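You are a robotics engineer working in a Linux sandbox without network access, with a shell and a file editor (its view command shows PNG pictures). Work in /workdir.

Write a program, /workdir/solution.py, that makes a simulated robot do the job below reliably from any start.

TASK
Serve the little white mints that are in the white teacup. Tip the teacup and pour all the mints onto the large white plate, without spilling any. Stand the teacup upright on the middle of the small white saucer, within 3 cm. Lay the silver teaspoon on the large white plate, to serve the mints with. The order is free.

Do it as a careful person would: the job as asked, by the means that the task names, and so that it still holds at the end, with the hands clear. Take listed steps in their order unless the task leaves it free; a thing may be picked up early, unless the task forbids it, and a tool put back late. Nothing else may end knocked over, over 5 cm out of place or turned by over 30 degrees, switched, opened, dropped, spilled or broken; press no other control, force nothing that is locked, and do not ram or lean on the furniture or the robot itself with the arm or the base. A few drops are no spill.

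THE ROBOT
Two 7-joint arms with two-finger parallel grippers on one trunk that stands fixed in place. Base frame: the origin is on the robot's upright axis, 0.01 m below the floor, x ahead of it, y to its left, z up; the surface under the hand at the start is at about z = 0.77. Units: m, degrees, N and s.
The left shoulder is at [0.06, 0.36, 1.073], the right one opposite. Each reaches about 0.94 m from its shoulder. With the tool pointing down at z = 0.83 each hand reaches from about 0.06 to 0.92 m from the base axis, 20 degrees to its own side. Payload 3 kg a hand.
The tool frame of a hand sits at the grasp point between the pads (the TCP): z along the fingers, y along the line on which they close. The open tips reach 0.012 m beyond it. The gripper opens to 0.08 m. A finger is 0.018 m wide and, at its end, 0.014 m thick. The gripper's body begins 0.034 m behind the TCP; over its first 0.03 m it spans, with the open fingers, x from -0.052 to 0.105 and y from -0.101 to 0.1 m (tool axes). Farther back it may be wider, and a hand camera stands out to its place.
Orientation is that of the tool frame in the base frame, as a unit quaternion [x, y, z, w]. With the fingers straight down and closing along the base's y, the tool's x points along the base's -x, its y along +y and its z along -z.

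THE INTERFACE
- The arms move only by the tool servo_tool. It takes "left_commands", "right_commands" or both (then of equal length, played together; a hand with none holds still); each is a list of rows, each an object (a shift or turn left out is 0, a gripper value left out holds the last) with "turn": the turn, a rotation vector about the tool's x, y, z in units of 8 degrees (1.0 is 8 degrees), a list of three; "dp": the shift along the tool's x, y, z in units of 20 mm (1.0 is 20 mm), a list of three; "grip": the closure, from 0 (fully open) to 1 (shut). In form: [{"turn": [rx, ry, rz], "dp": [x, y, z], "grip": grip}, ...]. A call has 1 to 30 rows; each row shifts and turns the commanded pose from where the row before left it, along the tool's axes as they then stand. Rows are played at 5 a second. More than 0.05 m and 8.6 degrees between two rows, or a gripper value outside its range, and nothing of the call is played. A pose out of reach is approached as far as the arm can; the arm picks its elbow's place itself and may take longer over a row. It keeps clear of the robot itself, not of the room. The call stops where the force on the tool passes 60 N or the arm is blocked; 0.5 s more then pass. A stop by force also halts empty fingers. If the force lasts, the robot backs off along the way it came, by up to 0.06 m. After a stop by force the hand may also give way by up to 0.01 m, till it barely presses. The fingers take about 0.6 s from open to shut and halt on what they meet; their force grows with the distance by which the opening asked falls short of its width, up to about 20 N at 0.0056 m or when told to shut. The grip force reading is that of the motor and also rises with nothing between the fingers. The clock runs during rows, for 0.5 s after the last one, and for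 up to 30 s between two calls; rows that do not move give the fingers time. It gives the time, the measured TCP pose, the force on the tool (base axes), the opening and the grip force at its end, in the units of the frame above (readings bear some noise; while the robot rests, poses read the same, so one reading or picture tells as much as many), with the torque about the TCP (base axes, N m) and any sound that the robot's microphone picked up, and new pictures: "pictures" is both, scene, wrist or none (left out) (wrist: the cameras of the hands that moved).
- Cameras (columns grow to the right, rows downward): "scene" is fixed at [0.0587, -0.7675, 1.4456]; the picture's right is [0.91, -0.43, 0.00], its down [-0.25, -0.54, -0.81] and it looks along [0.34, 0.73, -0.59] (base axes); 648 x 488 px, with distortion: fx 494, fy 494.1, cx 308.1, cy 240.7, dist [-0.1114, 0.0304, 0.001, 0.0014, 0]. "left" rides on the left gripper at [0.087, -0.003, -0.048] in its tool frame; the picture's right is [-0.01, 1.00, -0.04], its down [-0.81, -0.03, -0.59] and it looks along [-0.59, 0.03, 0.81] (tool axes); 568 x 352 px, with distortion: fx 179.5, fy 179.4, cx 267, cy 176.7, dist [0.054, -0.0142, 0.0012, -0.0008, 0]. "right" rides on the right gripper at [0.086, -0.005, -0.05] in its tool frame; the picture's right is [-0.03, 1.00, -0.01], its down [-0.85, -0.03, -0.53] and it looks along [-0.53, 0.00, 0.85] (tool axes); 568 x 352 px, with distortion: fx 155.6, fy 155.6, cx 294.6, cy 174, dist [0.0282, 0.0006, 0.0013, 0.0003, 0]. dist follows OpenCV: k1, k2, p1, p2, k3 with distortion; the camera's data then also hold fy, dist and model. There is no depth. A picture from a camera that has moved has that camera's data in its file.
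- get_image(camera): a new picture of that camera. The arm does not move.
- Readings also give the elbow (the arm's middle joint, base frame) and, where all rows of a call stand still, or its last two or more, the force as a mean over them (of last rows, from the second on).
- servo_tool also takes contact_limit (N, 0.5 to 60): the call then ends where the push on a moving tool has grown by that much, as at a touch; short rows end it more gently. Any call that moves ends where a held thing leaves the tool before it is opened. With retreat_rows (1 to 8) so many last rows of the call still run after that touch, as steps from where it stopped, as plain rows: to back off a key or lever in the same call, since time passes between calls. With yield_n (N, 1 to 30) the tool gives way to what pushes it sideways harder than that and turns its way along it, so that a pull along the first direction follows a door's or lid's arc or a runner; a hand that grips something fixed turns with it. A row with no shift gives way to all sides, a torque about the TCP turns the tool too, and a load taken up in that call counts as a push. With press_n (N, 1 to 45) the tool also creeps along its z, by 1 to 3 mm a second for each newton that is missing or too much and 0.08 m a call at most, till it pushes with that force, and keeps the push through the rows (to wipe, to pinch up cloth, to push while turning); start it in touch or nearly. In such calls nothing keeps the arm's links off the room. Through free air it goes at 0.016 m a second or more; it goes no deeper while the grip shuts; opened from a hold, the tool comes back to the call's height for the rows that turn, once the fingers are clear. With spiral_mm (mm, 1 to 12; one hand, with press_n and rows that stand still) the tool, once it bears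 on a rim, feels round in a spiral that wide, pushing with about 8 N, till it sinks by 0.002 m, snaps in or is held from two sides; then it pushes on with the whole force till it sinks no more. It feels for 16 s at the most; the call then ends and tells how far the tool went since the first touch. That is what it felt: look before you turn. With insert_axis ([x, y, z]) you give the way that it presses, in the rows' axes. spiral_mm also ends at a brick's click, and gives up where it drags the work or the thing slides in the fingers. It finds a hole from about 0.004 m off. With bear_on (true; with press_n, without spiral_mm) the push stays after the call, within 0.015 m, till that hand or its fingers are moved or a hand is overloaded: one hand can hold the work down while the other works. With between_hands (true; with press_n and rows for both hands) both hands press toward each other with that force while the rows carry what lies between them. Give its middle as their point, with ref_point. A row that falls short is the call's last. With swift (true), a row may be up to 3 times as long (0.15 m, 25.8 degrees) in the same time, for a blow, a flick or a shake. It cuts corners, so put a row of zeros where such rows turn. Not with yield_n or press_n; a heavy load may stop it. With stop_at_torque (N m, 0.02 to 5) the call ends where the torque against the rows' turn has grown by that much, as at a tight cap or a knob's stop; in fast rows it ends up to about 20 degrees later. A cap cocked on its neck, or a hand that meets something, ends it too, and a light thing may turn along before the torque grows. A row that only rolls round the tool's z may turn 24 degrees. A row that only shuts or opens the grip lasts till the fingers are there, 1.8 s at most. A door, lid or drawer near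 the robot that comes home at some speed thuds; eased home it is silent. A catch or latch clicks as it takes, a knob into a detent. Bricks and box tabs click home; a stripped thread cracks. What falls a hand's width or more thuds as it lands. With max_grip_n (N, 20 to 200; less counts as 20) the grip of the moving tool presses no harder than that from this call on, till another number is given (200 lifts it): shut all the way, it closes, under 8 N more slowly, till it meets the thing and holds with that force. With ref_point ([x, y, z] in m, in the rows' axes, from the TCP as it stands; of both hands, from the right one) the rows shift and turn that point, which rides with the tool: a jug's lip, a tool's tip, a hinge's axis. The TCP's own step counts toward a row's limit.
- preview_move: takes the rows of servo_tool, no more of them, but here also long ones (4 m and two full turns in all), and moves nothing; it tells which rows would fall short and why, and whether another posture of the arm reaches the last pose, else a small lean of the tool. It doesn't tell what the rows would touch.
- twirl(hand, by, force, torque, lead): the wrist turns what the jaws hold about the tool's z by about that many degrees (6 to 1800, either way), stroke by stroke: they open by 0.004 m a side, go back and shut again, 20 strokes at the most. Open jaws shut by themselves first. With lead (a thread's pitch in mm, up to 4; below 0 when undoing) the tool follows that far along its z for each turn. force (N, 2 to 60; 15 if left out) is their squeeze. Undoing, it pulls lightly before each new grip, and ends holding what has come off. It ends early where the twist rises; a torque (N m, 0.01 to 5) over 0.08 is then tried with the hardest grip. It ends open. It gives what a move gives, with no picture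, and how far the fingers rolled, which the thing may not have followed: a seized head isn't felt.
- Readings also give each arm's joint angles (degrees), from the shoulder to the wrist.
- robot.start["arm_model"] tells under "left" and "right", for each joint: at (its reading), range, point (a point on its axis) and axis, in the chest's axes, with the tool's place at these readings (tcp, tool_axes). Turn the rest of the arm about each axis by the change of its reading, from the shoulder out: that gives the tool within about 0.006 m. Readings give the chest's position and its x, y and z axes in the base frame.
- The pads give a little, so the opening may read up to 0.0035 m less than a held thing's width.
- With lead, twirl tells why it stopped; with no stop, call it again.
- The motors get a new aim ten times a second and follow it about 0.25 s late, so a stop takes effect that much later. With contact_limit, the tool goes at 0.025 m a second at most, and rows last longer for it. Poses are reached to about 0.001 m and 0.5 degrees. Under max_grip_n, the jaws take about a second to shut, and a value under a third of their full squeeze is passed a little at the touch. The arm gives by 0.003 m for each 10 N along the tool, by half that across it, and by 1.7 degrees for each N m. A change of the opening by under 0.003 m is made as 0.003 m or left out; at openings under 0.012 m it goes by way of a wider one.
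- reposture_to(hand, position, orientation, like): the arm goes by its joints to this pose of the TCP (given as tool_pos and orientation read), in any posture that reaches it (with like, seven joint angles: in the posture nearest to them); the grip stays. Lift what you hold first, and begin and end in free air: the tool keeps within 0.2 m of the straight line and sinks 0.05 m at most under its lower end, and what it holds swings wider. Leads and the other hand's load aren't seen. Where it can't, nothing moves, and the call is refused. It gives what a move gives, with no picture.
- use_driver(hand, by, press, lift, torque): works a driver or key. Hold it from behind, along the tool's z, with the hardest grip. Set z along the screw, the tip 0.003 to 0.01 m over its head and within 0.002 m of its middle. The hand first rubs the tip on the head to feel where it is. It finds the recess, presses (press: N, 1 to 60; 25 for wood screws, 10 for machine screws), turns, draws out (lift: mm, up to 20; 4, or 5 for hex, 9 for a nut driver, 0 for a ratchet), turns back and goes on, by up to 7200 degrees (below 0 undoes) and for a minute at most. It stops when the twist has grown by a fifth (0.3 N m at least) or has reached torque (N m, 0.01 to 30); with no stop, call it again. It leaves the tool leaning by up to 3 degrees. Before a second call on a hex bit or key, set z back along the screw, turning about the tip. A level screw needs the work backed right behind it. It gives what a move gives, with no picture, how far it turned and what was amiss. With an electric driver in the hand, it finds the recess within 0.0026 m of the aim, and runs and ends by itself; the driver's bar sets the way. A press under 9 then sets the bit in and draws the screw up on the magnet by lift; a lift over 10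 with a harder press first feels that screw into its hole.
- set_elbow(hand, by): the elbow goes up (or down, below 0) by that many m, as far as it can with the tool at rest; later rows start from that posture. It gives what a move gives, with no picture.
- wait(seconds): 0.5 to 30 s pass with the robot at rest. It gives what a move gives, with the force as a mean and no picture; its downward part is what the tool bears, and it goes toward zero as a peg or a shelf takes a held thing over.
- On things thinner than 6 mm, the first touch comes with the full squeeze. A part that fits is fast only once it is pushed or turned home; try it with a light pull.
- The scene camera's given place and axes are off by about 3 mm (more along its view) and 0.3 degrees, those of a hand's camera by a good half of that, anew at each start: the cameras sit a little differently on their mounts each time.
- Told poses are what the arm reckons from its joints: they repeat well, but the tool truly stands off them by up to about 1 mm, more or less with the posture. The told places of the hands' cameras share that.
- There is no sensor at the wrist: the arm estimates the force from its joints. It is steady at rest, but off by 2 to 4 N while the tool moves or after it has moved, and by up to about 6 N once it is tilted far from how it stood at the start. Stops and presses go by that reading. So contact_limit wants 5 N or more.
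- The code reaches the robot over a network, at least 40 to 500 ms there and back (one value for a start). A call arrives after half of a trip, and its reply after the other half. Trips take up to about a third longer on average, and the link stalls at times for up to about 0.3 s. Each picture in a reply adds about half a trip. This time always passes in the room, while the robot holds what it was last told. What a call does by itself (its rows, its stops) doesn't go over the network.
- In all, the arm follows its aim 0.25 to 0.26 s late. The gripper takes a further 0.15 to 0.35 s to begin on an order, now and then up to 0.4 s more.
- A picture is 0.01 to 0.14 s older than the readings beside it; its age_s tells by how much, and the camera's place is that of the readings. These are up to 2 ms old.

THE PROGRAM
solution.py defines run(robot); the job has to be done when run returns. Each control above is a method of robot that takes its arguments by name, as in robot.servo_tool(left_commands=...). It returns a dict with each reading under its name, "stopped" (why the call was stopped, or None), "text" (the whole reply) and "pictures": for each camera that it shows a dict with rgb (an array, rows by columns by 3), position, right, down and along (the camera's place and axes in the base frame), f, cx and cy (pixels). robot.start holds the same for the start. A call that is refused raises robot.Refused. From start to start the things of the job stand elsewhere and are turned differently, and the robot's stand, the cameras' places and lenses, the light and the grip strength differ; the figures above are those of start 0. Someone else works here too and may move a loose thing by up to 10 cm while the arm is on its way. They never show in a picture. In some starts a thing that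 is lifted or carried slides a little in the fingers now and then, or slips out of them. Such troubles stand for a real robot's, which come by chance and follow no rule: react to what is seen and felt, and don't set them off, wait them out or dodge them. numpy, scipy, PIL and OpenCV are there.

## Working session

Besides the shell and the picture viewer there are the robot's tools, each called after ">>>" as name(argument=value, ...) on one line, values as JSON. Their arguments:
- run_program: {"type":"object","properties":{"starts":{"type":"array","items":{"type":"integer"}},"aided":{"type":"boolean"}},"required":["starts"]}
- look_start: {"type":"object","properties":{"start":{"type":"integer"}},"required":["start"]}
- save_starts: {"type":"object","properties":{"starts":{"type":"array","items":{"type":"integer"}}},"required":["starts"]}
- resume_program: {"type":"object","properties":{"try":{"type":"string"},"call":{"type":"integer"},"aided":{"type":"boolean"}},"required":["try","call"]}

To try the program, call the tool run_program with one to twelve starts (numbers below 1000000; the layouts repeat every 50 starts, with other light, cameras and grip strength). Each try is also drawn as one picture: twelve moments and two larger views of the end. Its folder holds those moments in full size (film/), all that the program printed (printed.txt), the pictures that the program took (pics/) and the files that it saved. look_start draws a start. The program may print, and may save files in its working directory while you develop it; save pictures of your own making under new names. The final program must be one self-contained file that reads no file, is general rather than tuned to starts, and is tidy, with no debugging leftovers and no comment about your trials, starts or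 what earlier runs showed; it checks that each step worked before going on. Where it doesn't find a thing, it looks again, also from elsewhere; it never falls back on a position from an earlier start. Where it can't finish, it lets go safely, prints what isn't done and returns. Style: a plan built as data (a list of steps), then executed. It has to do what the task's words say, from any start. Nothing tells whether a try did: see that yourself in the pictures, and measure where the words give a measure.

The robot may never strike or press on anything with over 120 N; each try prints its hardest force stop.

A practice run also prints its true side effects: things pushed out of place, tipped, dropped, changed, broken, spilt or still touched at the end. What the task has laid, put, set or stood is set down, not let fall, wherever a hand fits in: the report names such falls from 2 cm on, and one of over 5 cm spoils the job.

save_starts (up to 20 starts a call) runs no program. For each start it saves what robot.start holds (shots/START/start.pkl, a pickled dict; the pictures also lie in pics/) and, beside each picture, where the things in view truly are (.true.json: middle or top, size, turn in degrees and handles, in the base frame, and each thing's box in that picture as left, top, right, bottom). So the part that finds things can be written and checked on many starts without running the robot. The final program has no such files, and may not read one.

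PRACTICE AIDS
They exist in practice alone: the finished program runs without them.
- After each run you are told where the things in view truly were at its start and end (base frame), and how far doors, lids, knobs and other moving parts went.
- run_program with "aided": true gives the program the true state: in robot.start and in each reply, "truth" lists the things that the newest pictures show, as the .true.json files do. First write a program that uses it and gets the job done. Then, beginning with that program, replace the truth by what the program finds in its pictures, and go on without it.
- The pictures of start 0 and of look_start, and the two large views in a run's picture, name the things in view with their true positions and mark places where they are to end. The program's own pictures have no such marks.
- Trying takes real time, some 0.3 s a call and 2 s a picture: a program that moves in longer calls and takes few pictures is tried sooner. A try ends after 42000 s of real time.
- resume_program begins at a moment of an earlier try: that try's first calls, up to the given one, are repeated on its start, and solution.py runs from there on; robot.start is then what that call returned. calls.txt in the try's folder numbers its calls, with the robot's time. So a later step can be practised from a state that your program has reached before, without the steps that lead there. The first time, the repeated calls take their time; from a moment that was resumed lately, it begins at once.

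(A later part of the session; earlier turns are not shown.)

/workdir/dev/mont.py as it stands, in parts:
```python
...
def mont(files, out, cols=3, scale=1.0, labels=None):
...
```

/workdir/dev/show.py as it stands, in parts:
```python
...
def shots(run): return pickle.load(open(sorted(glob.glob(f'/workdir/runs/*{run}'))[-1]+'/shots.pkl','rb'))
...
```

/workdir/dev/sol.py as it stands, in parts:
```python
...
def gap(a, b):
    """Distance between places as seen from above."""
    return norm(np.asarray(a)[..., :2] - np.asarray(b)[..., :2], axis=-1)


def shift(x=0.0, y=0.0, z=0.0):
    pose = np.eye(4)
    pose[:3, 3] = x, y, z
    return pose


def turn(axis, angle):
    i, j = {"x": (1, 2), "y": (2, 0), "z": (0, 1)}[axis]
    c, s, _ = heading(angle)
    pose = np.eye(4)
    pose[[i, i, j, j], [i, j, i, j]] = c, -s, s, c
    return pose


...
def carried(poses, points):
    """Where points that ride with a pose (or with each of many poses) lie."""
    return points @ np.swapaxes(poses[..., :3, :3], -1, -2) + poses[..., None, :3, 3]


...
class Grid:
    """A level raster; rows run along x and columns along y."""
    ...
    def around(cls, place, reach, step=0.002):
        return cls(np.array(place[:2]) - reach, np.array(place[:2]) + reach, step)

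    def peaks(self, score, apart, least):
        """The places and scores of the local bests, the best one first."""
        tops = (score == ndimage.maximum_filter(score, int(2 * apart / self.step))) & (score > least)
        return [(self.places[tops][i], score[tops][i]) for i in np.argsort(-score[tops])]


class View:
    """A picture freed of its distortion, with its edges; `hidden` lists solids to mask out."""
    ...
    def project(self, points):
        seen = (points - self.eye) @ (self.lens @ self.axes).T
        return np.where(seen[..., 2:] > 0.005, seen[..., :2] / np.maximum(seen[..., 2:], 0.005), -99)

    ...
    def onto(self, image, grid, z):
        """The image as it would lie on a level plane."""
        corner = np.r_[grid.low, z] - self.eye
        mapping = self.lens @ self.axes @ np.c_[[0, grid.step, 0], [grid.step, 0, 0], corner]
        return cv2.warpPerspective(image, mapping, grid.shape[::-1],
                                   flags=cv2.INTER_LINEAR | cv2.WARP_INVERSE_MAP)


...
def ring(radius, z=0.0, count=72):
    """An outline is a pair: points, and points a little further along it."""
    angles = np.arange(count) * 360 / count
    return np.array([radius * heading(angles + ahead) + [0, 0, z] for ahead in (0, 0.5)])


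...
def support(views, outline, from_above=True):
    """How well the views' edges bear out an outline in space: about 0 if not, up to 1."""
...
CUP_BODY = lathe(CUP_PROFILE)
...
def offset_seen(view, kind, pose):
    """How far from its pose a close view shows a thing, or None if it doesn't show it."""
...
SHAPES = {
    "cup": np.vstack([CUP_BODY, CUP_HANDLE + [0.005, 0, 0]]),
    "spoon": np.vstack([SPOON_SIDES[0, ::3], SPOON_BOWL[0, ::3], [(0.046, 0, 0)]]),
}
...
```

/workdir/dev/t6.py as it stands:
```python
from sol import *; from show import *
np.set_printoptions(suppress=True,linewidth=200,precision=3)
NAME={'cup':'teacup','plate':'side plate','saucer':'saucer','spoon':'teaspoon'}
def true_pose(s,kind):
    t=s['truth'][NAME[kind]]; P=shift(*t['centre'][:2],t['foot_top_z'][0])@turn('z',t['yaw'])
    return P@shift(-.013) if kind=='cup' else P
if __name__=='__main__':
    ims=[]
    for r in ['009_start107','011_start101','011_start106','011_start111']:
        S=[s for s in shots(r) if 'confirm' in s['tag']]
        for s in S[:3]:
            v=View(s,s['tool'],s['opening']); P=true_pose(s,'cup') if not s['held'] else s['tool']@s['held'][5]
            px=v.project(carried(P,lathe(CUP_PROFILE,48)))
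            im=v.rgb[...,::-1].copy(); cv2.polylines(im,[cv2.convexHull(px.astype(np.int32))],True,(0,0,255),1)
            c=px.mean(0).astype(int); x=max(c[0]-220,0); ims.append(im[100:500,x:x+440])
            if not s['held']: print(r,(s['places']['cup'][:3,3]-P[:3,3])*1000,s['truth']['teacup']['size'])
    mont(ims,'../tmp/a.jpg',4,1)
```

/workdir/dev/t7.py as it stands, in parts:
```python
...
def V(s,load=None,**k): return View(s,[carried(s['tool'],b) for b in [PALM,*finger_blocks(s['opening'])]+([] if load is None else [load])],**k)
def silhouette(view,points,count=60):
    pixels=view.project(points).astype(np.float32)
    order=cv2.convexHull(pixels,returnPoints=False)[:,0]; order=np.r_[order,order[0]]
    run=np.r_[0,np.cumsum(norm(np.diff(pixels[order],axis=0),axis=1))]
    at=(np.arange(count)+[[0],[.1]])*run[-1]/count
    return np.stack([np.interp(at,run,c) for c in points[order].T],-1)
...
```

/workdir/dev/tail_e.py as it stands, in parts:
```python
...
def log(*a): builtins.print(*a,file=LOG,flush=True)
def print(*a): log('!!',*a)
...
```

View /workdir/tmp/a.jpg

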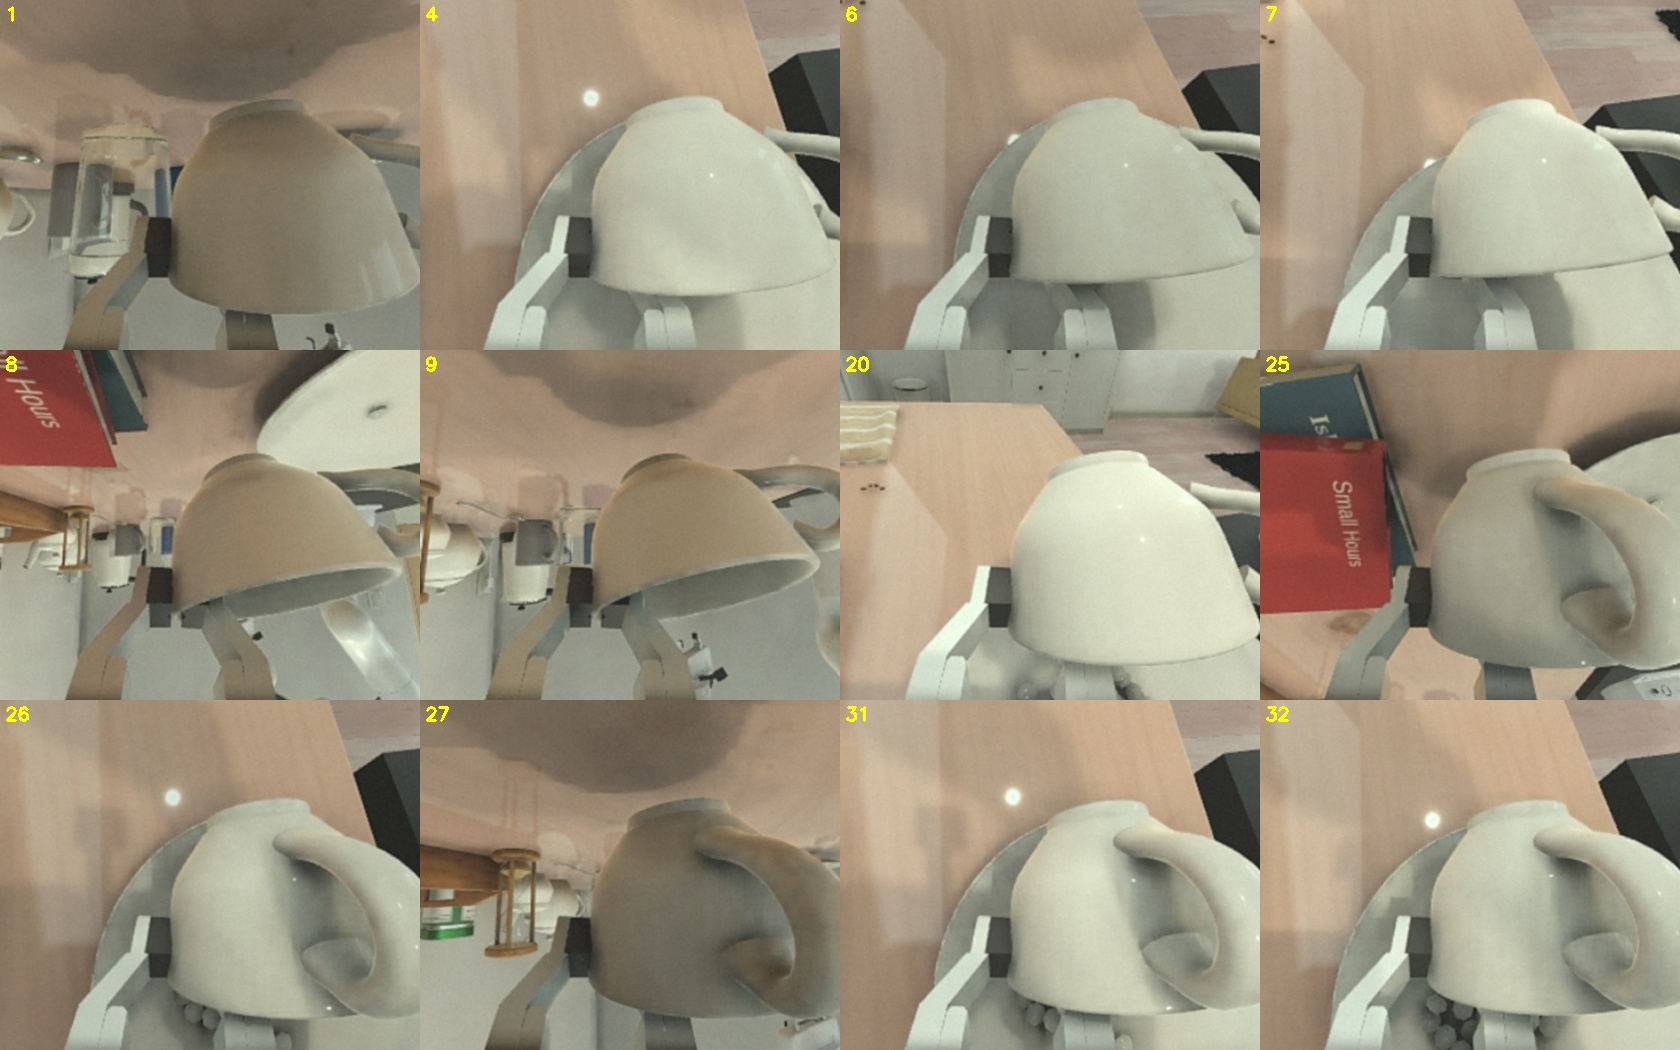

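```bash
cd /workdir/dev && cat > t14.py <<'E'
from t7 import *
import sys
def true_cup(s):
    """cup pose from truth: centre, handle, in tool frame: returns centre, handle"""
    t=s['truth']['teacup']; T=inv(s['tool'])
    return (T@[*t['centre'],1])[:3],(T@[*t['handles'][0],1])[:3]
def slipped(seat,rot,slide): return turn('y',rot)@seat@shift(z=-slide)
def de(f,b,**k):
    r=optimize.differential_evolution(lambda v:-f(*v),b,maxiter=40,seed=0,polish=False,**k); return r.x,-r.fun
def sc(v,tool,seat): return support([v],sol.silhouette(v,carried(tool@seat,CUP_BODY)),False)
for run in sys.argv[1:]:
    S=[s for s in shots(run) if 'seen_offset' in s['tag']]
    for i,s in enumerate(S):
        v=V(s,zoom=.75); tool=s['tool']; t0=time.time()
        if s['tag'].endswith('take/seen_offset'):
            seat=inv(tool)@s['places']['cup']
            err,s0=de(lambda *o:sc(v,tool,shift(*o)@seat)*(1-8*norm(o)),[(-.009,.009)]*3); c0=true_cup(s)[0]
            print(run,i,'ref',(err*1000).round(),round(s0,2)); continue
        a,sa=de(lambda *o:sc(v,tool,shift(*err+o)@seat),[(-.002,.002)]*3,popsize=6)
        b,sb=de(lambda r,d,*o:sc(v,tool,shift(*err+o)@slipped(seat,r,d)),[(-35,35),(-.003,.03)]+[(-.002,.002)]*3,popsize=12)
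        c=true_cup(s)[0]
        tl=round(np.degrees(np.arccos((tool@seat)[2,2])))
        print('  ',i,'op',s['opening'],'tilt',tl,'true',s['truth']['teacup'].get('tilt'),'dc',((c-c0)*1000).round(),'stay %.2f'%sa,'best %.2f'%sb,'rot %.0f slide %.0f'%(b[0],b[1]*1000),'%.1fs'%(time.time()-t0))
E
python t14.py 018_start100 > ../tmp/o1 & python t14.py 018_start103 018_start111 > ../tmp/o2; wait; cat ../tmp/o1 ../tmp/o2
```

```text
018_start100 0 ref [-2. -4. -0.] 0.51
   1 op 0.0053 tilt 0 true 3 dc [-0. -2.  2.] stay 0.55 best 0.59 rot -2 slide 0 0.4s
   2 op 0.005 tilt 1 true 3 dc [ 1. -2.  4.] stay 0.43 best 0.52 rot -3 slide 1 0.3s
   3 op 0.005 tilt 40 true 39 dc [-0. -3.  4.] stay 0.28 best 0.51 rot -3 slide 2 0.3s
   4 op 0.005 tilt 91 true 88 dc [-1. -2.  5.] stay 0.39 best 0.55 rot -5 slide 3 0.4s
   5 op 0.005 tilt 96 true 93 dc [-0. -3.  5.] stay 0.42 best 0.62 rot -6 slide 2 0.4s
   6 op 0.0046 tilt 101 true 94 dc [-2. -2.  6.] stay 0.29 best 0.50 rot -8 slide 4 0.3s
   7 op 0.0046 tilt 107 true 97 dc [-2. -3.  7.] stay 0.31 best 0.58 rot -11 slide 3 0.3s
   8 op 0.004 tilt 1 true 22 dc [-5. -3. 13.] stay 0.29 best 0.57 rot -24 slide 12 0.3s
   9 op 0.0038 tilt 1 true 23 dc [-5. -4. 14.] stay 0.28 best 0.54 rot -25 slide 10 0.2s
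018_start100 10 ref [-1. -4.  0.] 0.49
   11 op 0.0046 tilt 0 true 3 dc [ 2. -4.  0.] stay 0.47 best 0.53 rot -3 slide -0 0.3s
   12 op 0.0045 tilt 40 true 40 dc [ 2. -5.  1.] stay 0.48 best 0.52 rot -3 slide 1 0.3s
   13 op 0.0045 tilt 90 true 90 dc [ 2. -5.  1.] stay 0.50 best 0.53 rot -3 slide 1 0.5s
   14 op 0.0045 tilt 96 true 95 dc [ 2. -5.  1.] stay 0.50 best 0.57 rot -4 slide 1 0.4s
   15 op 0.0045 tilt 102 true 101 dc [ 2. -4.  1.] stay 0.45 best 0.53 rot -5 slide 1 0.4s
   16 op 0.0045 tilt 107 true 107 dc [ 2. -4.  1.] stay 0.49 best 0.54 rot -2 slide 1 0.4s
   17 op 0.0045 tilt 113 true 112 dc [ 3. -5.  1.] stay 0.43 best 0.45 rot -1 slide 1 0.4s
   18 op 0.0045 tilt 118 true 118 dc [ 2. -5.  1.] stay 0.48 best 0.55 rot -4 slide 0 0.3s
   19 op 0.0045 tilt 124 true 123 dc [ 2. -4.  1.] stay 0.41 best 0.49 rot -4 slide 1 0.3s
   20 op 0.0045 tilt 129 true 129 dc [ 2. -4.  1.] stay 0.51 best 0.60 rot -4 slide 0 0.4s
   21 op 0.0045 tilt 0 true 4 dc [ 2. -5.  1.] stay 0.51 best 0.56 rot -3 slide 1 0.4s
018_start100 22 ref [-3. -4.  1.] 0.4
   23 op 0.0046 tilt 1 true 4 dc [ 2. -5.  0.] stay 0.42 best 0.42 rot 5 slide 3 0.4s
   24 op 0.0043 tilt 0 true 4 dc [ 3. -5.  1.] stay 0.33 best 0.37 rot 0 slide 3 0.4s
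   25 op 0.0043 tilt 41 true 42 dc [ 3. -5.  0.] stay 0.29 best 0.40 rot 1 slide 3 0.4s
   26 op 0.0043 tilt 91 true 92 dc [ 3. -4.  0.] stay 0.32 best 0.44 rot 0 slide 3 0.4s
   27 op 0.0043 tilt 1 true 4 dc [ 3. -5.  0.] stay 0.35 best 0.42 rot 10 slide 1 0.4s
018_start100 28 ref [-9. -5.  2.] 0.4
   29 op 0.0042 tilt 1 true 3 dc [0. 2. 1.] stay 0.46 best 0.47 rot 1 slide 3 0.3s
   30 op 0.0042 tilt 40 true 40 dc [-0.  2.  1.] stay 0.39 best 0.43 rot 4 slide 3 0.4s
   31 op 0.0042 tilt 90 true 90 dc [-0.  2.  1.] stay 0.41 best 0.46 rot 7 slide 8 0.4s
   32 op 0.0042 tilt 96 true 96 dc [-0.  2.  1.] stay 0.42 best 0.41 rot 3 slide 2 0.3s
   33 op 0.0042 tilt 102 true 101 dc [-0.  1.  1.] stay 0.37 best 0.37 rot 1 slide 2 0.4s
   34 op 0.0042 tilt 107 true 107 dc [0. 2. 1.] stay 0.34 best 0.37 rot 9 slide 4 0.4s
   35 op 0.0042 tilt 112 true 112 dc [-0.  2.  1.] stay 0.28 best 0.32 rot 9 slide 4 0.4s
   36 op 0.0042 tilt 118 true 118 dc [-0.  2.  1.] stay 0.39 best 0.39 rot 0 slide 2 0.4s
   37 op 0.0042 tilt 124 true 123 dc [-0.  2.  0.] stay 0.38 best 0.39 rot 2 slide 0 0.3s
   38 op 0.0042 tilt 129 true 128 dc [-0.  1.  0.] stay 0.41 best 0.38 rot 5 slide 5 0.4s
   39 op 0.0042 tilt 130 true 130 dc [-0.  2.  1.] stay 0.43 best 0.42 rot 0 slide 2 0.4s
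   40 op 0.0042 tilt 1 true 3 dc [-0.  2.  1.] stay 0.38 best 0.39 rot 2 slide 2 0.3s
018_start103 0 ref [-0. -3. -1.] 0.46
   1 op 0.005 tilt 0 true 3 dc [-0. -0.  2.] stay 0.46 best 0.48 rot 1 slide 2 0.4s
   2 op 0.005 tilt 40 true 40 dc [0. 0. 2.] stay 0.53 best 0.54 rot -1 slide 3 0.5s
   3 op 0.005 tilt 91 true 91 dc [-0.  0.  1.] stay 0.56 best 0.59 rot 2 slide 1 0.3s
   4 op 0.005 tilt 96 true 96 dc [-0. -0.  1.] stay 0.51 best 0.55 rot 3 slide 1 0.4s
   5 op 0.005 tilt 102 true 102 dc [-0. -0.  1.] stay 0.52 best 0.52 rot 0 slide -0 0.3s
   6 op 0.005 tilt 107 true 107 dc [0. 0. 2.] stay 0.48 best 0.54 rot 2 slide 1 0.3s
   7 op 0.005 tilt 113 true 113 dc [ 0. -0.  1.] stay 0.48 best 0.48 rot 3 slide 0 0.5s
   8 op 0.005 tilt 118 true 118 dc [0. 0. 2.] stay 0.49 best 0.53 rot 2 slide -1 0.4s
   9 op 0.005 tilt 124 true 124 dc [0. 0. 2.] stay 0.47 best 0.50 rot 1 slide 3 0.4s
   10 op 0.005 tilt 129 true 129 dc [-0. -0.  1.] stay 0.51 best 0.56 rot 3 slide 1 0.4s
   11 op 0.005 tilt 130 true 130 dc [-0.  1.  1.] stay 0.47 best 0.49 rot 4 slide 1 0.4s
   12 op 0.005 tilt 0 true 3 dc [-0.  0.  2.] stay 0.50 best 0.51 rot 1 slide 1 0.3s
018_start111 0 ref [-1. -1. -1.] 0.41
   1 op 0.0049 tilt 1 true 4 dc [-0. -4.  2.] stay 0.45 best 0.45 rot 1 slide 2 0.3s
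   2 op 0.0049 tilt 40 true 40 dc [-0. -3.  2.] stay 0.47 best 0.47 rot -0 slide 2 0.5s
   3 op 0.0049 tilt 91 true 90 dc [ 0. -3.  2.] stay 0.44 best 0.45 rot -1 slide 1 0.4s
   4 op 0.0049 tilt 96 true 95 dc [-1. -3.  1.] stay 0.48 best 0.49 rot -1 slide 2 0.3s
   5 op 0.0049 tilt 101 true 101 dc [-0. -4.  1.] stay 0.44 best 0.45 rot -0 slide 3 0.4s
   6 op 0.0049 tilt 107 true 107 dc [-0. -3.  2.] stay 0.41 best 0.41 rot -2 slide 3 0.4s
   7 op 0.0049 tilt 112 true 112 dc [ 0. -3.  2.] stay 0.46 best 0.46 rot -0 slide 3 0.2s
   8 op 0.0049 tilt 118 true 118 dc [ 0. -3.  1.] stay 0.42 best 0.43 rot -1 slide 2 0.4s
   9 op 0.0049 tilt 124 true 123 dc [ 0. -3.  2.] stay 0.47 best 0.48 rot -2 slide 1 0.4s
   10 op 0.0049 tilt 129 true 128 dc [-1. -3.  1.] stay 0.49 best 0.49 rot -0 slide 2 0.3s
   11 op 0.0049 tilt 130 true 129 dc [ 0. -3.  1.] stay 0.51 best 0.52 rot -0 slide 2 0.3s
   12 op 0.0049 tilt 0 true 4 dc [ 0. -3.  2.] stay 0.46 best 0.47 rot -0 slide 2 0.4s
018_start111 13 ref [-6. -0.  2.] 0.41
   14 op 0.0042 tilt 1 true 3 dc [1. 1. 0.] stay 0.41 best 0.41 rot 4 slide 3 0.4s
   15 op 0.0042 tilt 40 true 40 dc [-0.  2.  0.] stay 0.44 best 0.49 rot 7 slide 5 0.4s
   16 op 0.0042 tilt 91 true 87 dc [0. 1. 3.] stay 0.17 best 0.40 rot 0 slide 4 0.4s
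   17 op 0.0042 tilt 96 true 93 dc [0. 1. 3.] stay 0.14 best 0.42 rot -1 slide 5 0.3s
   18 op 0.0042 tilt 101 true 98 dc [1. 1. 3.] stay 0.17 best 0.38 rot -0 slide 4 0.3s
   19 op 0.0042 tilt 108 true 104 dc [0. 1. 3.] stay 0.16 best 0.38 rot 3 slide 6 0.4s
   20 op 0.0042 tilt 113 true 109 dc [1. 1. 3.] stay 0.13 best 0.40 rot 0 slide 5 0.4s
   21 op 0.0042 tilt 118 true 115 dc [-0.  1.  3.] stay 0.15 best 0.43 rot 1 slide 7 0.5s
   22 op 0.0042 tilt 124 true 120 dc [-0.  1.  3.] stay 0.18 best 0.45 rot -1 slide 6 0.4s
   23 op 0.0042 tilt 129 true 126 dc [-1.  1.  3.] stay 0.20 best 0.45 rot 0 slide 7 0.4s
   24 op 0.0042 tilt 130 true 127 dc [0. 2. 3.] stay 0.20 best 0.48 rot 0 slide 4 0.4s
   25 op 0.0042 tilt 0 true 4 dc [0. 1. 4.] stay 0.20 best 0.51 rot 2 slide 7 0.4s
```

```bash
cd /workdir && awk '$1+0>300 && $1+0<416' runs/018_start100/log.txt | sed 's/F \[[^]]*\]//' | cut -c1-110 | awk 'NR%2==1'; for r in runs/018*; do grep -o 'q \[.*\]' $r/log.txt | tr -d 'q[]' | awk '{a=$3<0?-$3:$3; if(a>20)n++; if(a>m)m=a} END{print NR,n,m}'; done
```

```text
  300.1 l 30 [0.369 0.61  1.12 ]  op 0.08 q [-50 -28   9 139   5  69  -8]  
  308.1 r 30 [ 0.452 -0.077  1.008]  op 0.08 q [-77 -51  95 106  36 104 -28]  
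  311.5 r 3 [ 0.45  -0.076  0.929]  op 0.08 q [-79 -56 101 110  41  96 -29]  
  315.9 r 3 [ 0.502 -0.166  0.929]  op 0.08 q [-91 -56 101 110  41  96 -30]  
  320.6 r 3 [ 0.581 -0.119  0.928]  op 0.08 q [-107  -62  109   86   44  104  -24]  
  325.1 r 3 [ 0.53  -0.032  0.93 ]  op 0.08 q [-97 -60 110  86  42 103 -24]  
  337.7 r 21 [ 0.507 -0.144  0.868]  op 0.0315 q [ -83  -33  107  144  112   51 -117]  
  342.8 r 3 [ 0.507 -0.143  0.823]  op 0.0048 q [ -90  -40  115  142  119   55 -121]  
  348.2 r 4 [ 0.505 -0.196  0.849]  op 0.0045 q [ -91  -36  107  146  108   60 -125]  
  351.4 r 4 [ 0.5   -0.285  0.874]  op 0.0045 q [ -99  -34   99  146   92   70 -134]  
  354.6 r 4 [ 0.494 -0.426  0.873]  op 0.0045 q [-130  -39  106  135   71   86 -153]  
  357.3 r 4 [ 0.493 -0.426  0.863]  op 0.0045 q [-118  -44  101  137   71   75 -146]  
  359.9 r 1 [ 0.494 -0.42   0.855]  op 0.0045 q [-103  -56   99  139   67   64 -133]  
  369.3 r 11 [ 0.393 -0.37   0.832]  op 0.0045 q [-70 -81 110 146  42  65 -88]  
  377.2 r 11 [ 0.393 -0.378  0.831]  op 0.0045 q [-72 -82 114 143  30  65 -79]  
  384.8 r 11 [ 0.397 -0.382  0.839]  op 0.0045 q [-74 -84 116 139  21  69 -73]  
  392.5 r 11 [ 0.4   -0.382  0.853]  op 0.0045 q [-77 -83 118 136   9  73 -65]  
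  401.4 r 30 [ 0.495 -0.423  0.872]  op 0.0045 q [-114  -21  107  143   38   44 -117]  
  405.5 r 4 [ 0.5   -0.37   0.875]  op 0.0045 q [-138  -20  124  137   60   68 -144]  
  408.7 r 4 [ 0.515 -0.218  0.876]  op 0.0045 q [-128  -21  133  132   61   66 -140]  
  412.6 r 4 [ 0.525 -0.124  0.85 ]  op 0.0045 q [-126  -30  140  122   64   70 -140]  
281 245 140
222 181 136
258 173 69
```

```bash
cd /workdir/dev && cat > t13.py <<'E'
from t6 import *
A=shots('018_start111')
S=[s for s in A if 'seen_offset' in s['tag']]
L=[s for s in A if 'cup_is_empty' in s['tag']]
def crop(s):
    v=View(s,zoom=1.5); c=v.project(true_pose(s,'cup')[:3,3]+[0,0,.03]).astype(int); return cv2.resize(v.rgb[c[1]-90:c[1]+90,c[0]-90:c[0]+90,::-1].astype(np.uint8),(290,290))
mont([S[i]['rgb'][60:,90:440,::-1] for i in (6,8,10,11)]+[crop(s) for s in L[:4]],'../tmp/a.jpg',4,1.2)
E
python t13.py; awk '$1+0>140 && $1+0<175' ../runs/018_start111/log.txt | cut -c1-130 | head -20
```

```text
  141.6 r 11 [ 0.495 -0.476  0.832] F [-1.8, -1.7, -1.9] op 0.0049 q [  7  27   2 141 -92  79 -14]  
  145.1 r 11 [ 0.467 -0.52   0.83 ] F [-3.4, -0.6, -1.8] op 0.0049 q [  6  29  -1 144 -98  82  -7]  
  148.3 r 11 [ 0.487 -0.467  0.842] F [-1.5, -0.9, -2.4] op 0.0049 q [ 12  32   2 139 -90  90  -9]  
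  151.7 r 11 [ 0.473 -0.515  0.84 ] F [-3.2, -0.5, -1.1] op 0.0049 q [  8  31  -1 142 -96  89  -6]  
  154.8 r 10 [ 0.483 -0.468  0.841] F [-3.5, -1.7, -1.5] op 0.0049 q [ 11  32   3 140 -90  92  -8]  
  161.0 r 28 [ 0.499 -0.549  0.863] F [0.8, 2.8, -2.1] op 0.0049 q [ -43   27   13  115   14   75 -149]  
  162.5 r 4 [ 0.495 -0.472  0.863] F [0.3, 2.7, -2.4] op 0.0049 q [ -39   23   17  122   16   71 -148]  
  163.9 r 4 [ 0.49  -0.394  0.862] F [0.0, 1.2, -2.6] op 0.0049 q [ -34   20   21  128   18   68 -146]  
  165.3 r 4 [ 0.487 -0.336  0.854] F [0.1, 1.9, -1.5] op 0.0049 q [ -31   20   24  130   20   64 -143]  
  166.7 r 4 [ 0.485 -0.297  0.838] F [-0.7, 2.6, -1.5] op 0.0049 q [ -28   23   26  130   20   61 -142]  
  168.1 r 4 [ 0.481 -0.22   0.839] F [-0.2, 1.3, -2.8] op 0.0049 q [ -22   24   30  130   21   58 -138]  
  169.4 r 4 [ 0.477 -0.142  0.838] F [-0.5, 1.7, -1.9] op 0.0049 q [ -16   28   34  126   21   57 -133]  
  170.8 r 4 [ 0.473 -0.065  0.838] F [-0.1, 2.4, -2.3] op 0.0049 q [  -9   32   36  121   19   56 -127]  
  172.2 r 4 [0.468 0.013 0.838] F [-0.4, 3.5, -3.1] op 0.0049 q [  -1   38   37  113   16   56 -121]  
  173.6 r 4 [0.465 0.09  0.839] F [-1.1, 1.2, -1.6] op 0.0049 q [   7   46   36  101   12   60 -116]  
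```

View /workdir/tmp/a.jpg

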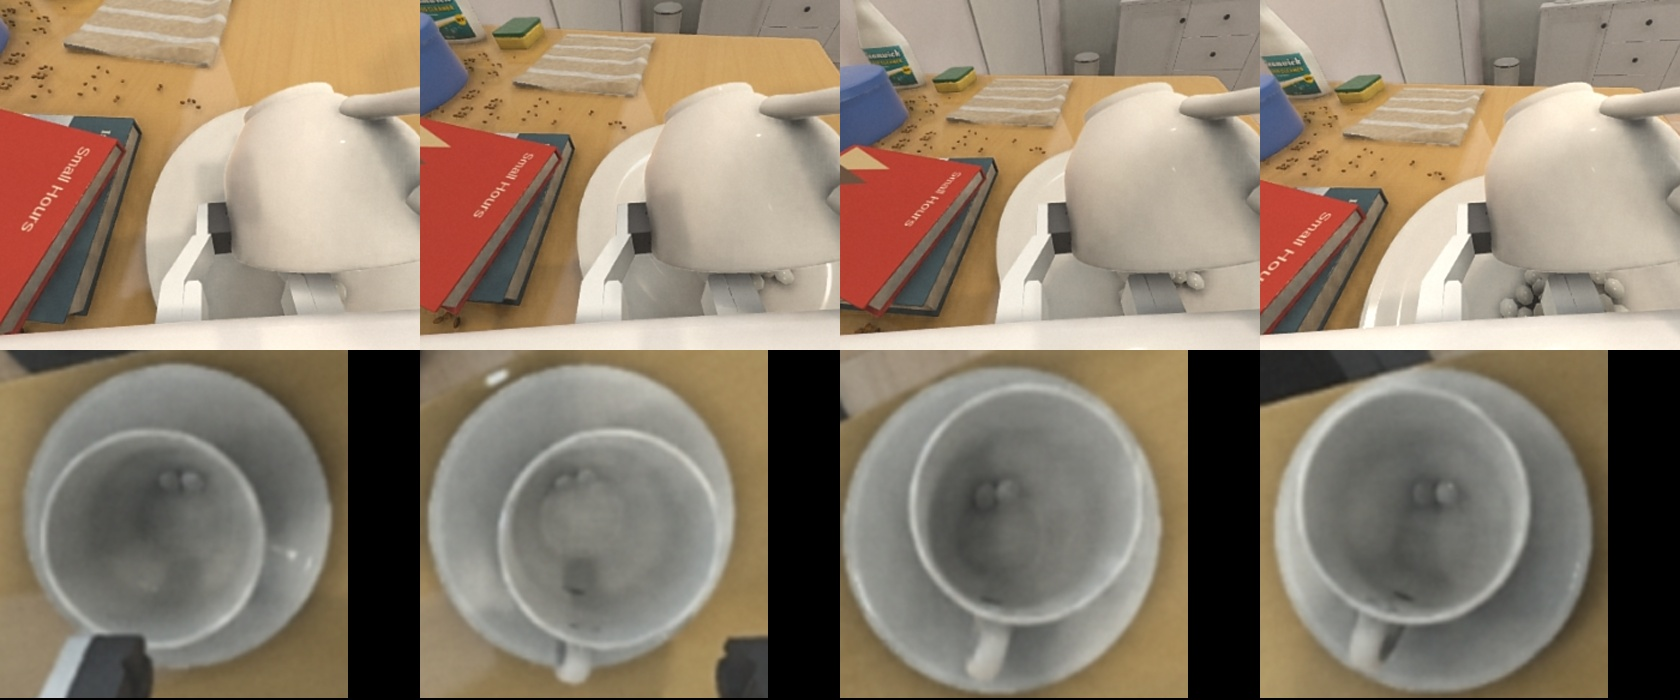

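```bash
cd /workdir/dev && cat > t15.py <<'E'
from t7 import *
import glob,sys
def spots(views,middle,radius,width=2.6):
    grid,sp=Grid.around(middle,radius+.012,.001),[]
    for view in views:
        light=np.log(view.onto(view.rgb,grid,middle[2]).mean(2)+20)
        xx,xy,yy=(ndimage.gaussian_filter(light-light.mean(),width,o)*width**2 for o in((2,0),(1,1),(0,2)))
        sp.append(-(xx+yy)/2-np.hypot((xx-yy)/2,xy))
    out=[]
    for f in(np.median,np.mean):
        pk=grid.peaks(f(sp,0)*(gap(grid.places,middle)<radius),.004,.002)
        out.append('/'.join('%d'%(s*1000) for p,s in pk[:2])+'@%d'%(gap(pk[0][0],middle)*1000) if pk else '-')
    return ' '.join(out)
for run in sys.argv[1:]:
  for d in sorted(glob.glob('../runs/'+run+'*')):
    try: A=shots(d[8:])
    except Exception: continue
    i=0
    while i<len(A):
        t=A[i]['tag']
        if 'locate' in t and ('cup_is' in t or 'take_cup' in t):
            S=A[i:i+4]; i+=4
            if 'teacup' in S[-1]['truth']: P=true_pose(S[-1],'cup')
            else: P=A[i]['places']['cup']
            vs=[V(s) for s in S]
            print(d[8:],t[:16],*['| %-20s'%spots(vs,P[:3,3]+[0,0,z],.026) for z in(.009,.013,.017)])
        else: i+=1
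E
python t15.py 018
```

```text
018_start100 take_cup_to_pour | 63/22@12 56/13@11    | 80/53@12 78/44@11    | 88/76@11 89/71@11   
018_start100 take_cup_to_pour | 54/53@9 51/47@13     | 68/65@13 69/61@13    | 78/72@21 75/67@20   
018_start100 take_cup_to_pour | 6/5@16 6/4@15        | 6/5@19 5/4@14        | 6/5@7 4/4@6         
018_start100 take_cup_to_pour | 6/6@1 6/4@3          | 7/7@9 6/4@9          | 8/7@9 7/4@9         
018_start100 take_cup_to_pour | 6/5@7 6/5@7          | 6/6@7 6/3@7          | 7/6@6 5/4@6         
018_start100 cup_is_empty/loc | 12/3@6 9/3@6         | 10/4@6 9/2@6         | 6/3@5 6/2@5         
018_start100 cup_is_on_saucer | 12/12@17 10/9@17     | 15/11@16 10/9@17     | 12/9@15 7/5@16      
018_start103 take_cup_to_pour | 46/43@11 46/36@11    | 57/49@10 60/36@10    | 64/56@11 63/56@10   
018_start103 cup_is_empty/loc | 9/9@7 8/7@9          | 9/8@8 8/7@9          | 7/7@8 7/6@9         
018_start103 cup_is_on_saucer | 11/9@15 8/6@16       | 7/6@14 7/4@14        | 7/6@10 5/4@5        
018_start111 take_cup_to_pour | 36/36@12 34/29@8     | 53/40@12 48/29@11    | 80/53@12 78/51@12   
018_start111 cup_is_empty/loc | 54/21@20 39/17@20    | 56/26@20 42/23@19    | 51/24@19 35/17@19   
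018_start111 take_cup_to_pour | 50/14@20 43/12@20    | 65/12@19 54/13@20    | 61/10@19 50/9@20    
018_start111 cup_is_empty/loc | 9/7@2 8/4@1          | 8/5@2 7/3@1          | 6/5@2 6@1           
018_start111 cup_is_on_saucer | 8/6@4 7/5@2          | 6/6@1 6/4@1          | 7/3@1 7/3@2         
```

```bash
cd /workdir/dev && cat > t16.py <<'E'
from t7 import *
import glob,sys
for d in sorted(glob.glob('../runs/'+sys.argv[1]+'*')):
    out=[]
    for s in shots(d[8:]):
        if s['tag'].startswith('pour/check') or s['tag'].startswith('pour/look'):
            seat=s['held'][1]; tl=round(np.degrees(np.arccos((s['tool']@seat)[2,2])))
            v=V(s,carried(seat,SHAPES['cup']),zoom=.75); P=s['places']['plate']
            o=offset_seen(v,'plate',P)
            sc=0 if o is None else support([v],carried(P,ring(.1,.019))+o,False)
            out.append('%d:%s(%.2f)'%(tl,'None' if o is None else round(gap(o,(0,0))*1000),sc))
    print(d[8:],*out)
E
python t16.py 018
```

```text
018_start100 40:6(0.44) 91:4(0.37) 96:4(0.42) 101:4(0.32) 107:4(0.33) 40:6(0.48) 90:4(0.34) 96:4(0.40) 102:4(0.31) 107:4(0.31) 112:4(0.38) 118:None(0.00) 123:3(0.38) 129:None(0.00) 40:6(0.38) 91:4(0.34) 40:6(0.53) 90:4(0.34) 96:None(0.00) 102:8(0.38) 107:8(0.31) 112:8(0.39) 118:None(0.00) 124:8(0.42) 129:None(0.00) 130:8(0.37)
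018_start103 40:9(0.39) 91:4(0.30) 96:4(0.35) 101:None(0.00) 107:None(0.00) 113:0(0.36) 118:None(0.00) 124:0(0.38) 129:None(0.00) 130:0(0.30)
018_start111 40:4(0.84) 91:4(0.59) 96:4(0.47) 102:0(0.54) 107:0(0.50) 112:0(0.50) 118:0(0.48) 124:0(0.47) 129:3(0.47) 130:0(0.41) 40:4(0.83) 91:4(0.54) 96:4(0.50) 101:4(0.62) 107:4(0.52) 112:0(0.54) 118:0(0.48) 123:0(0.49) 129:0(0.46) 130:3(0.44)
```

```bash
cd /workdir && grep -B8 -A6 'MOVED 736' runs/018_start100/log.txt | cut -c1-150; grep -h -i -E 'moved|someone' runs/*/printed.txt runs/*/log.txt | grep -v -E 'spoon' | cut -c1-150 | head -20
```

```text
  718.2 r 3 [ 0.61  -0.131  0.929] F [0.4, 0.3, -0.2] op 0.08 q [-13  51  51  80 -30  99  24]  
  721.3 r 9 [ 0.564 -0.043  0.929] F [-0.6, 0.6, -0.7] op 0.08 q [ -4  52  53  80 -32 100  24]  
  722.7 r 3 [ 0.564 -0.043  0.929] F [-0.6, 0.5, -0.5] op 0.08 q [ -4  52  53  80 -32 100  24]  
   # find ('cup', (array([ 0.504, -0.128,  0.768]), -120))
   # find_mints 0
   # best_for ('right', 'cup', 0.54, 1.0, 'w', 0.005, 'o', 0.032, 'x', 0.002)
  730.6 r 3 [ 0.564 -0.043  0.929] F [-0.6, 0.4, -0.6] op 0.032 q [ -4  52  53  80 -32 100  24]  
  736.3 r 24 [ 0.539 -0.15   0.867] F [0.9, 2.3, 0.4] op 0.032 q [-53  46  56 140 -66  -3  -2]  
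   MOVED 736.3 teacup [0.497, -0.135, 0.801] -120.0 -> [0.549, -0.072, 0.801] -120.0 0
   # offset_seen ('cup', None)
!! Trying to pour all the mints onto the plate: the cup is not where it was
== start_afresh
  747.5 r 30 [ 0.499 -0.256  1.121] F [2.6, 1.7, -0.1] op 0.032 q [-113   46  131  145  -44   52   31]  
  753.8 r 27 [ 0.36  -0.619  1.119] F [0.7, 0.0, 0.1] op 0.032 q [-148   59  126  136  -44   88   38]  
   # find ('plate', (array([ 0.346, -0.343,  0.769]), 0))
   MOVED side plate [0.346, -0.34, 0.78] -> [0.309, -0.369, 0.78] 38.0 0
   MOVED teacup [0.391, 0.214, 0.796] -> [0.384, 0.219, 0.792] -116.0 0
   MOVED side plate [0.346, -0.34, 0.78] -> [0.339, -0.341, 0.78] 53.0 0
   MOVED teacup [0.465, -0.101, 0.791] -> [0.464, -0.101, 0.79] -1.0 0
   MOVED teacup [0.388, 0.115, 0.801] -> [0.388, 0.117, 0.8] 139.0 0
   MOVED teacup [0.436, 0.178, 0.796] -> [0.438, 0.178, 0.795] -110.0 0
   MOVED teacup [0.389, 0.281, 0.796] -> [0.39, 0.282, 0.794] 52.0 0
   MOVED 736.3 teacup [0.497, -0.135, 0.801] -120.0 -> [0.549, -0.072, 0.801] -120.0 0
   MOVED 913.4 side plate [0.346, -0.34, 0.78] 55.0 -> [0.346, -0.332, 0.78] 57.0 0
   MOVED 917.2 side plate [0.346, -0.332, 0.78] 57.0 -> [0.348, -0.348, 0.78] 58.0 0
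```

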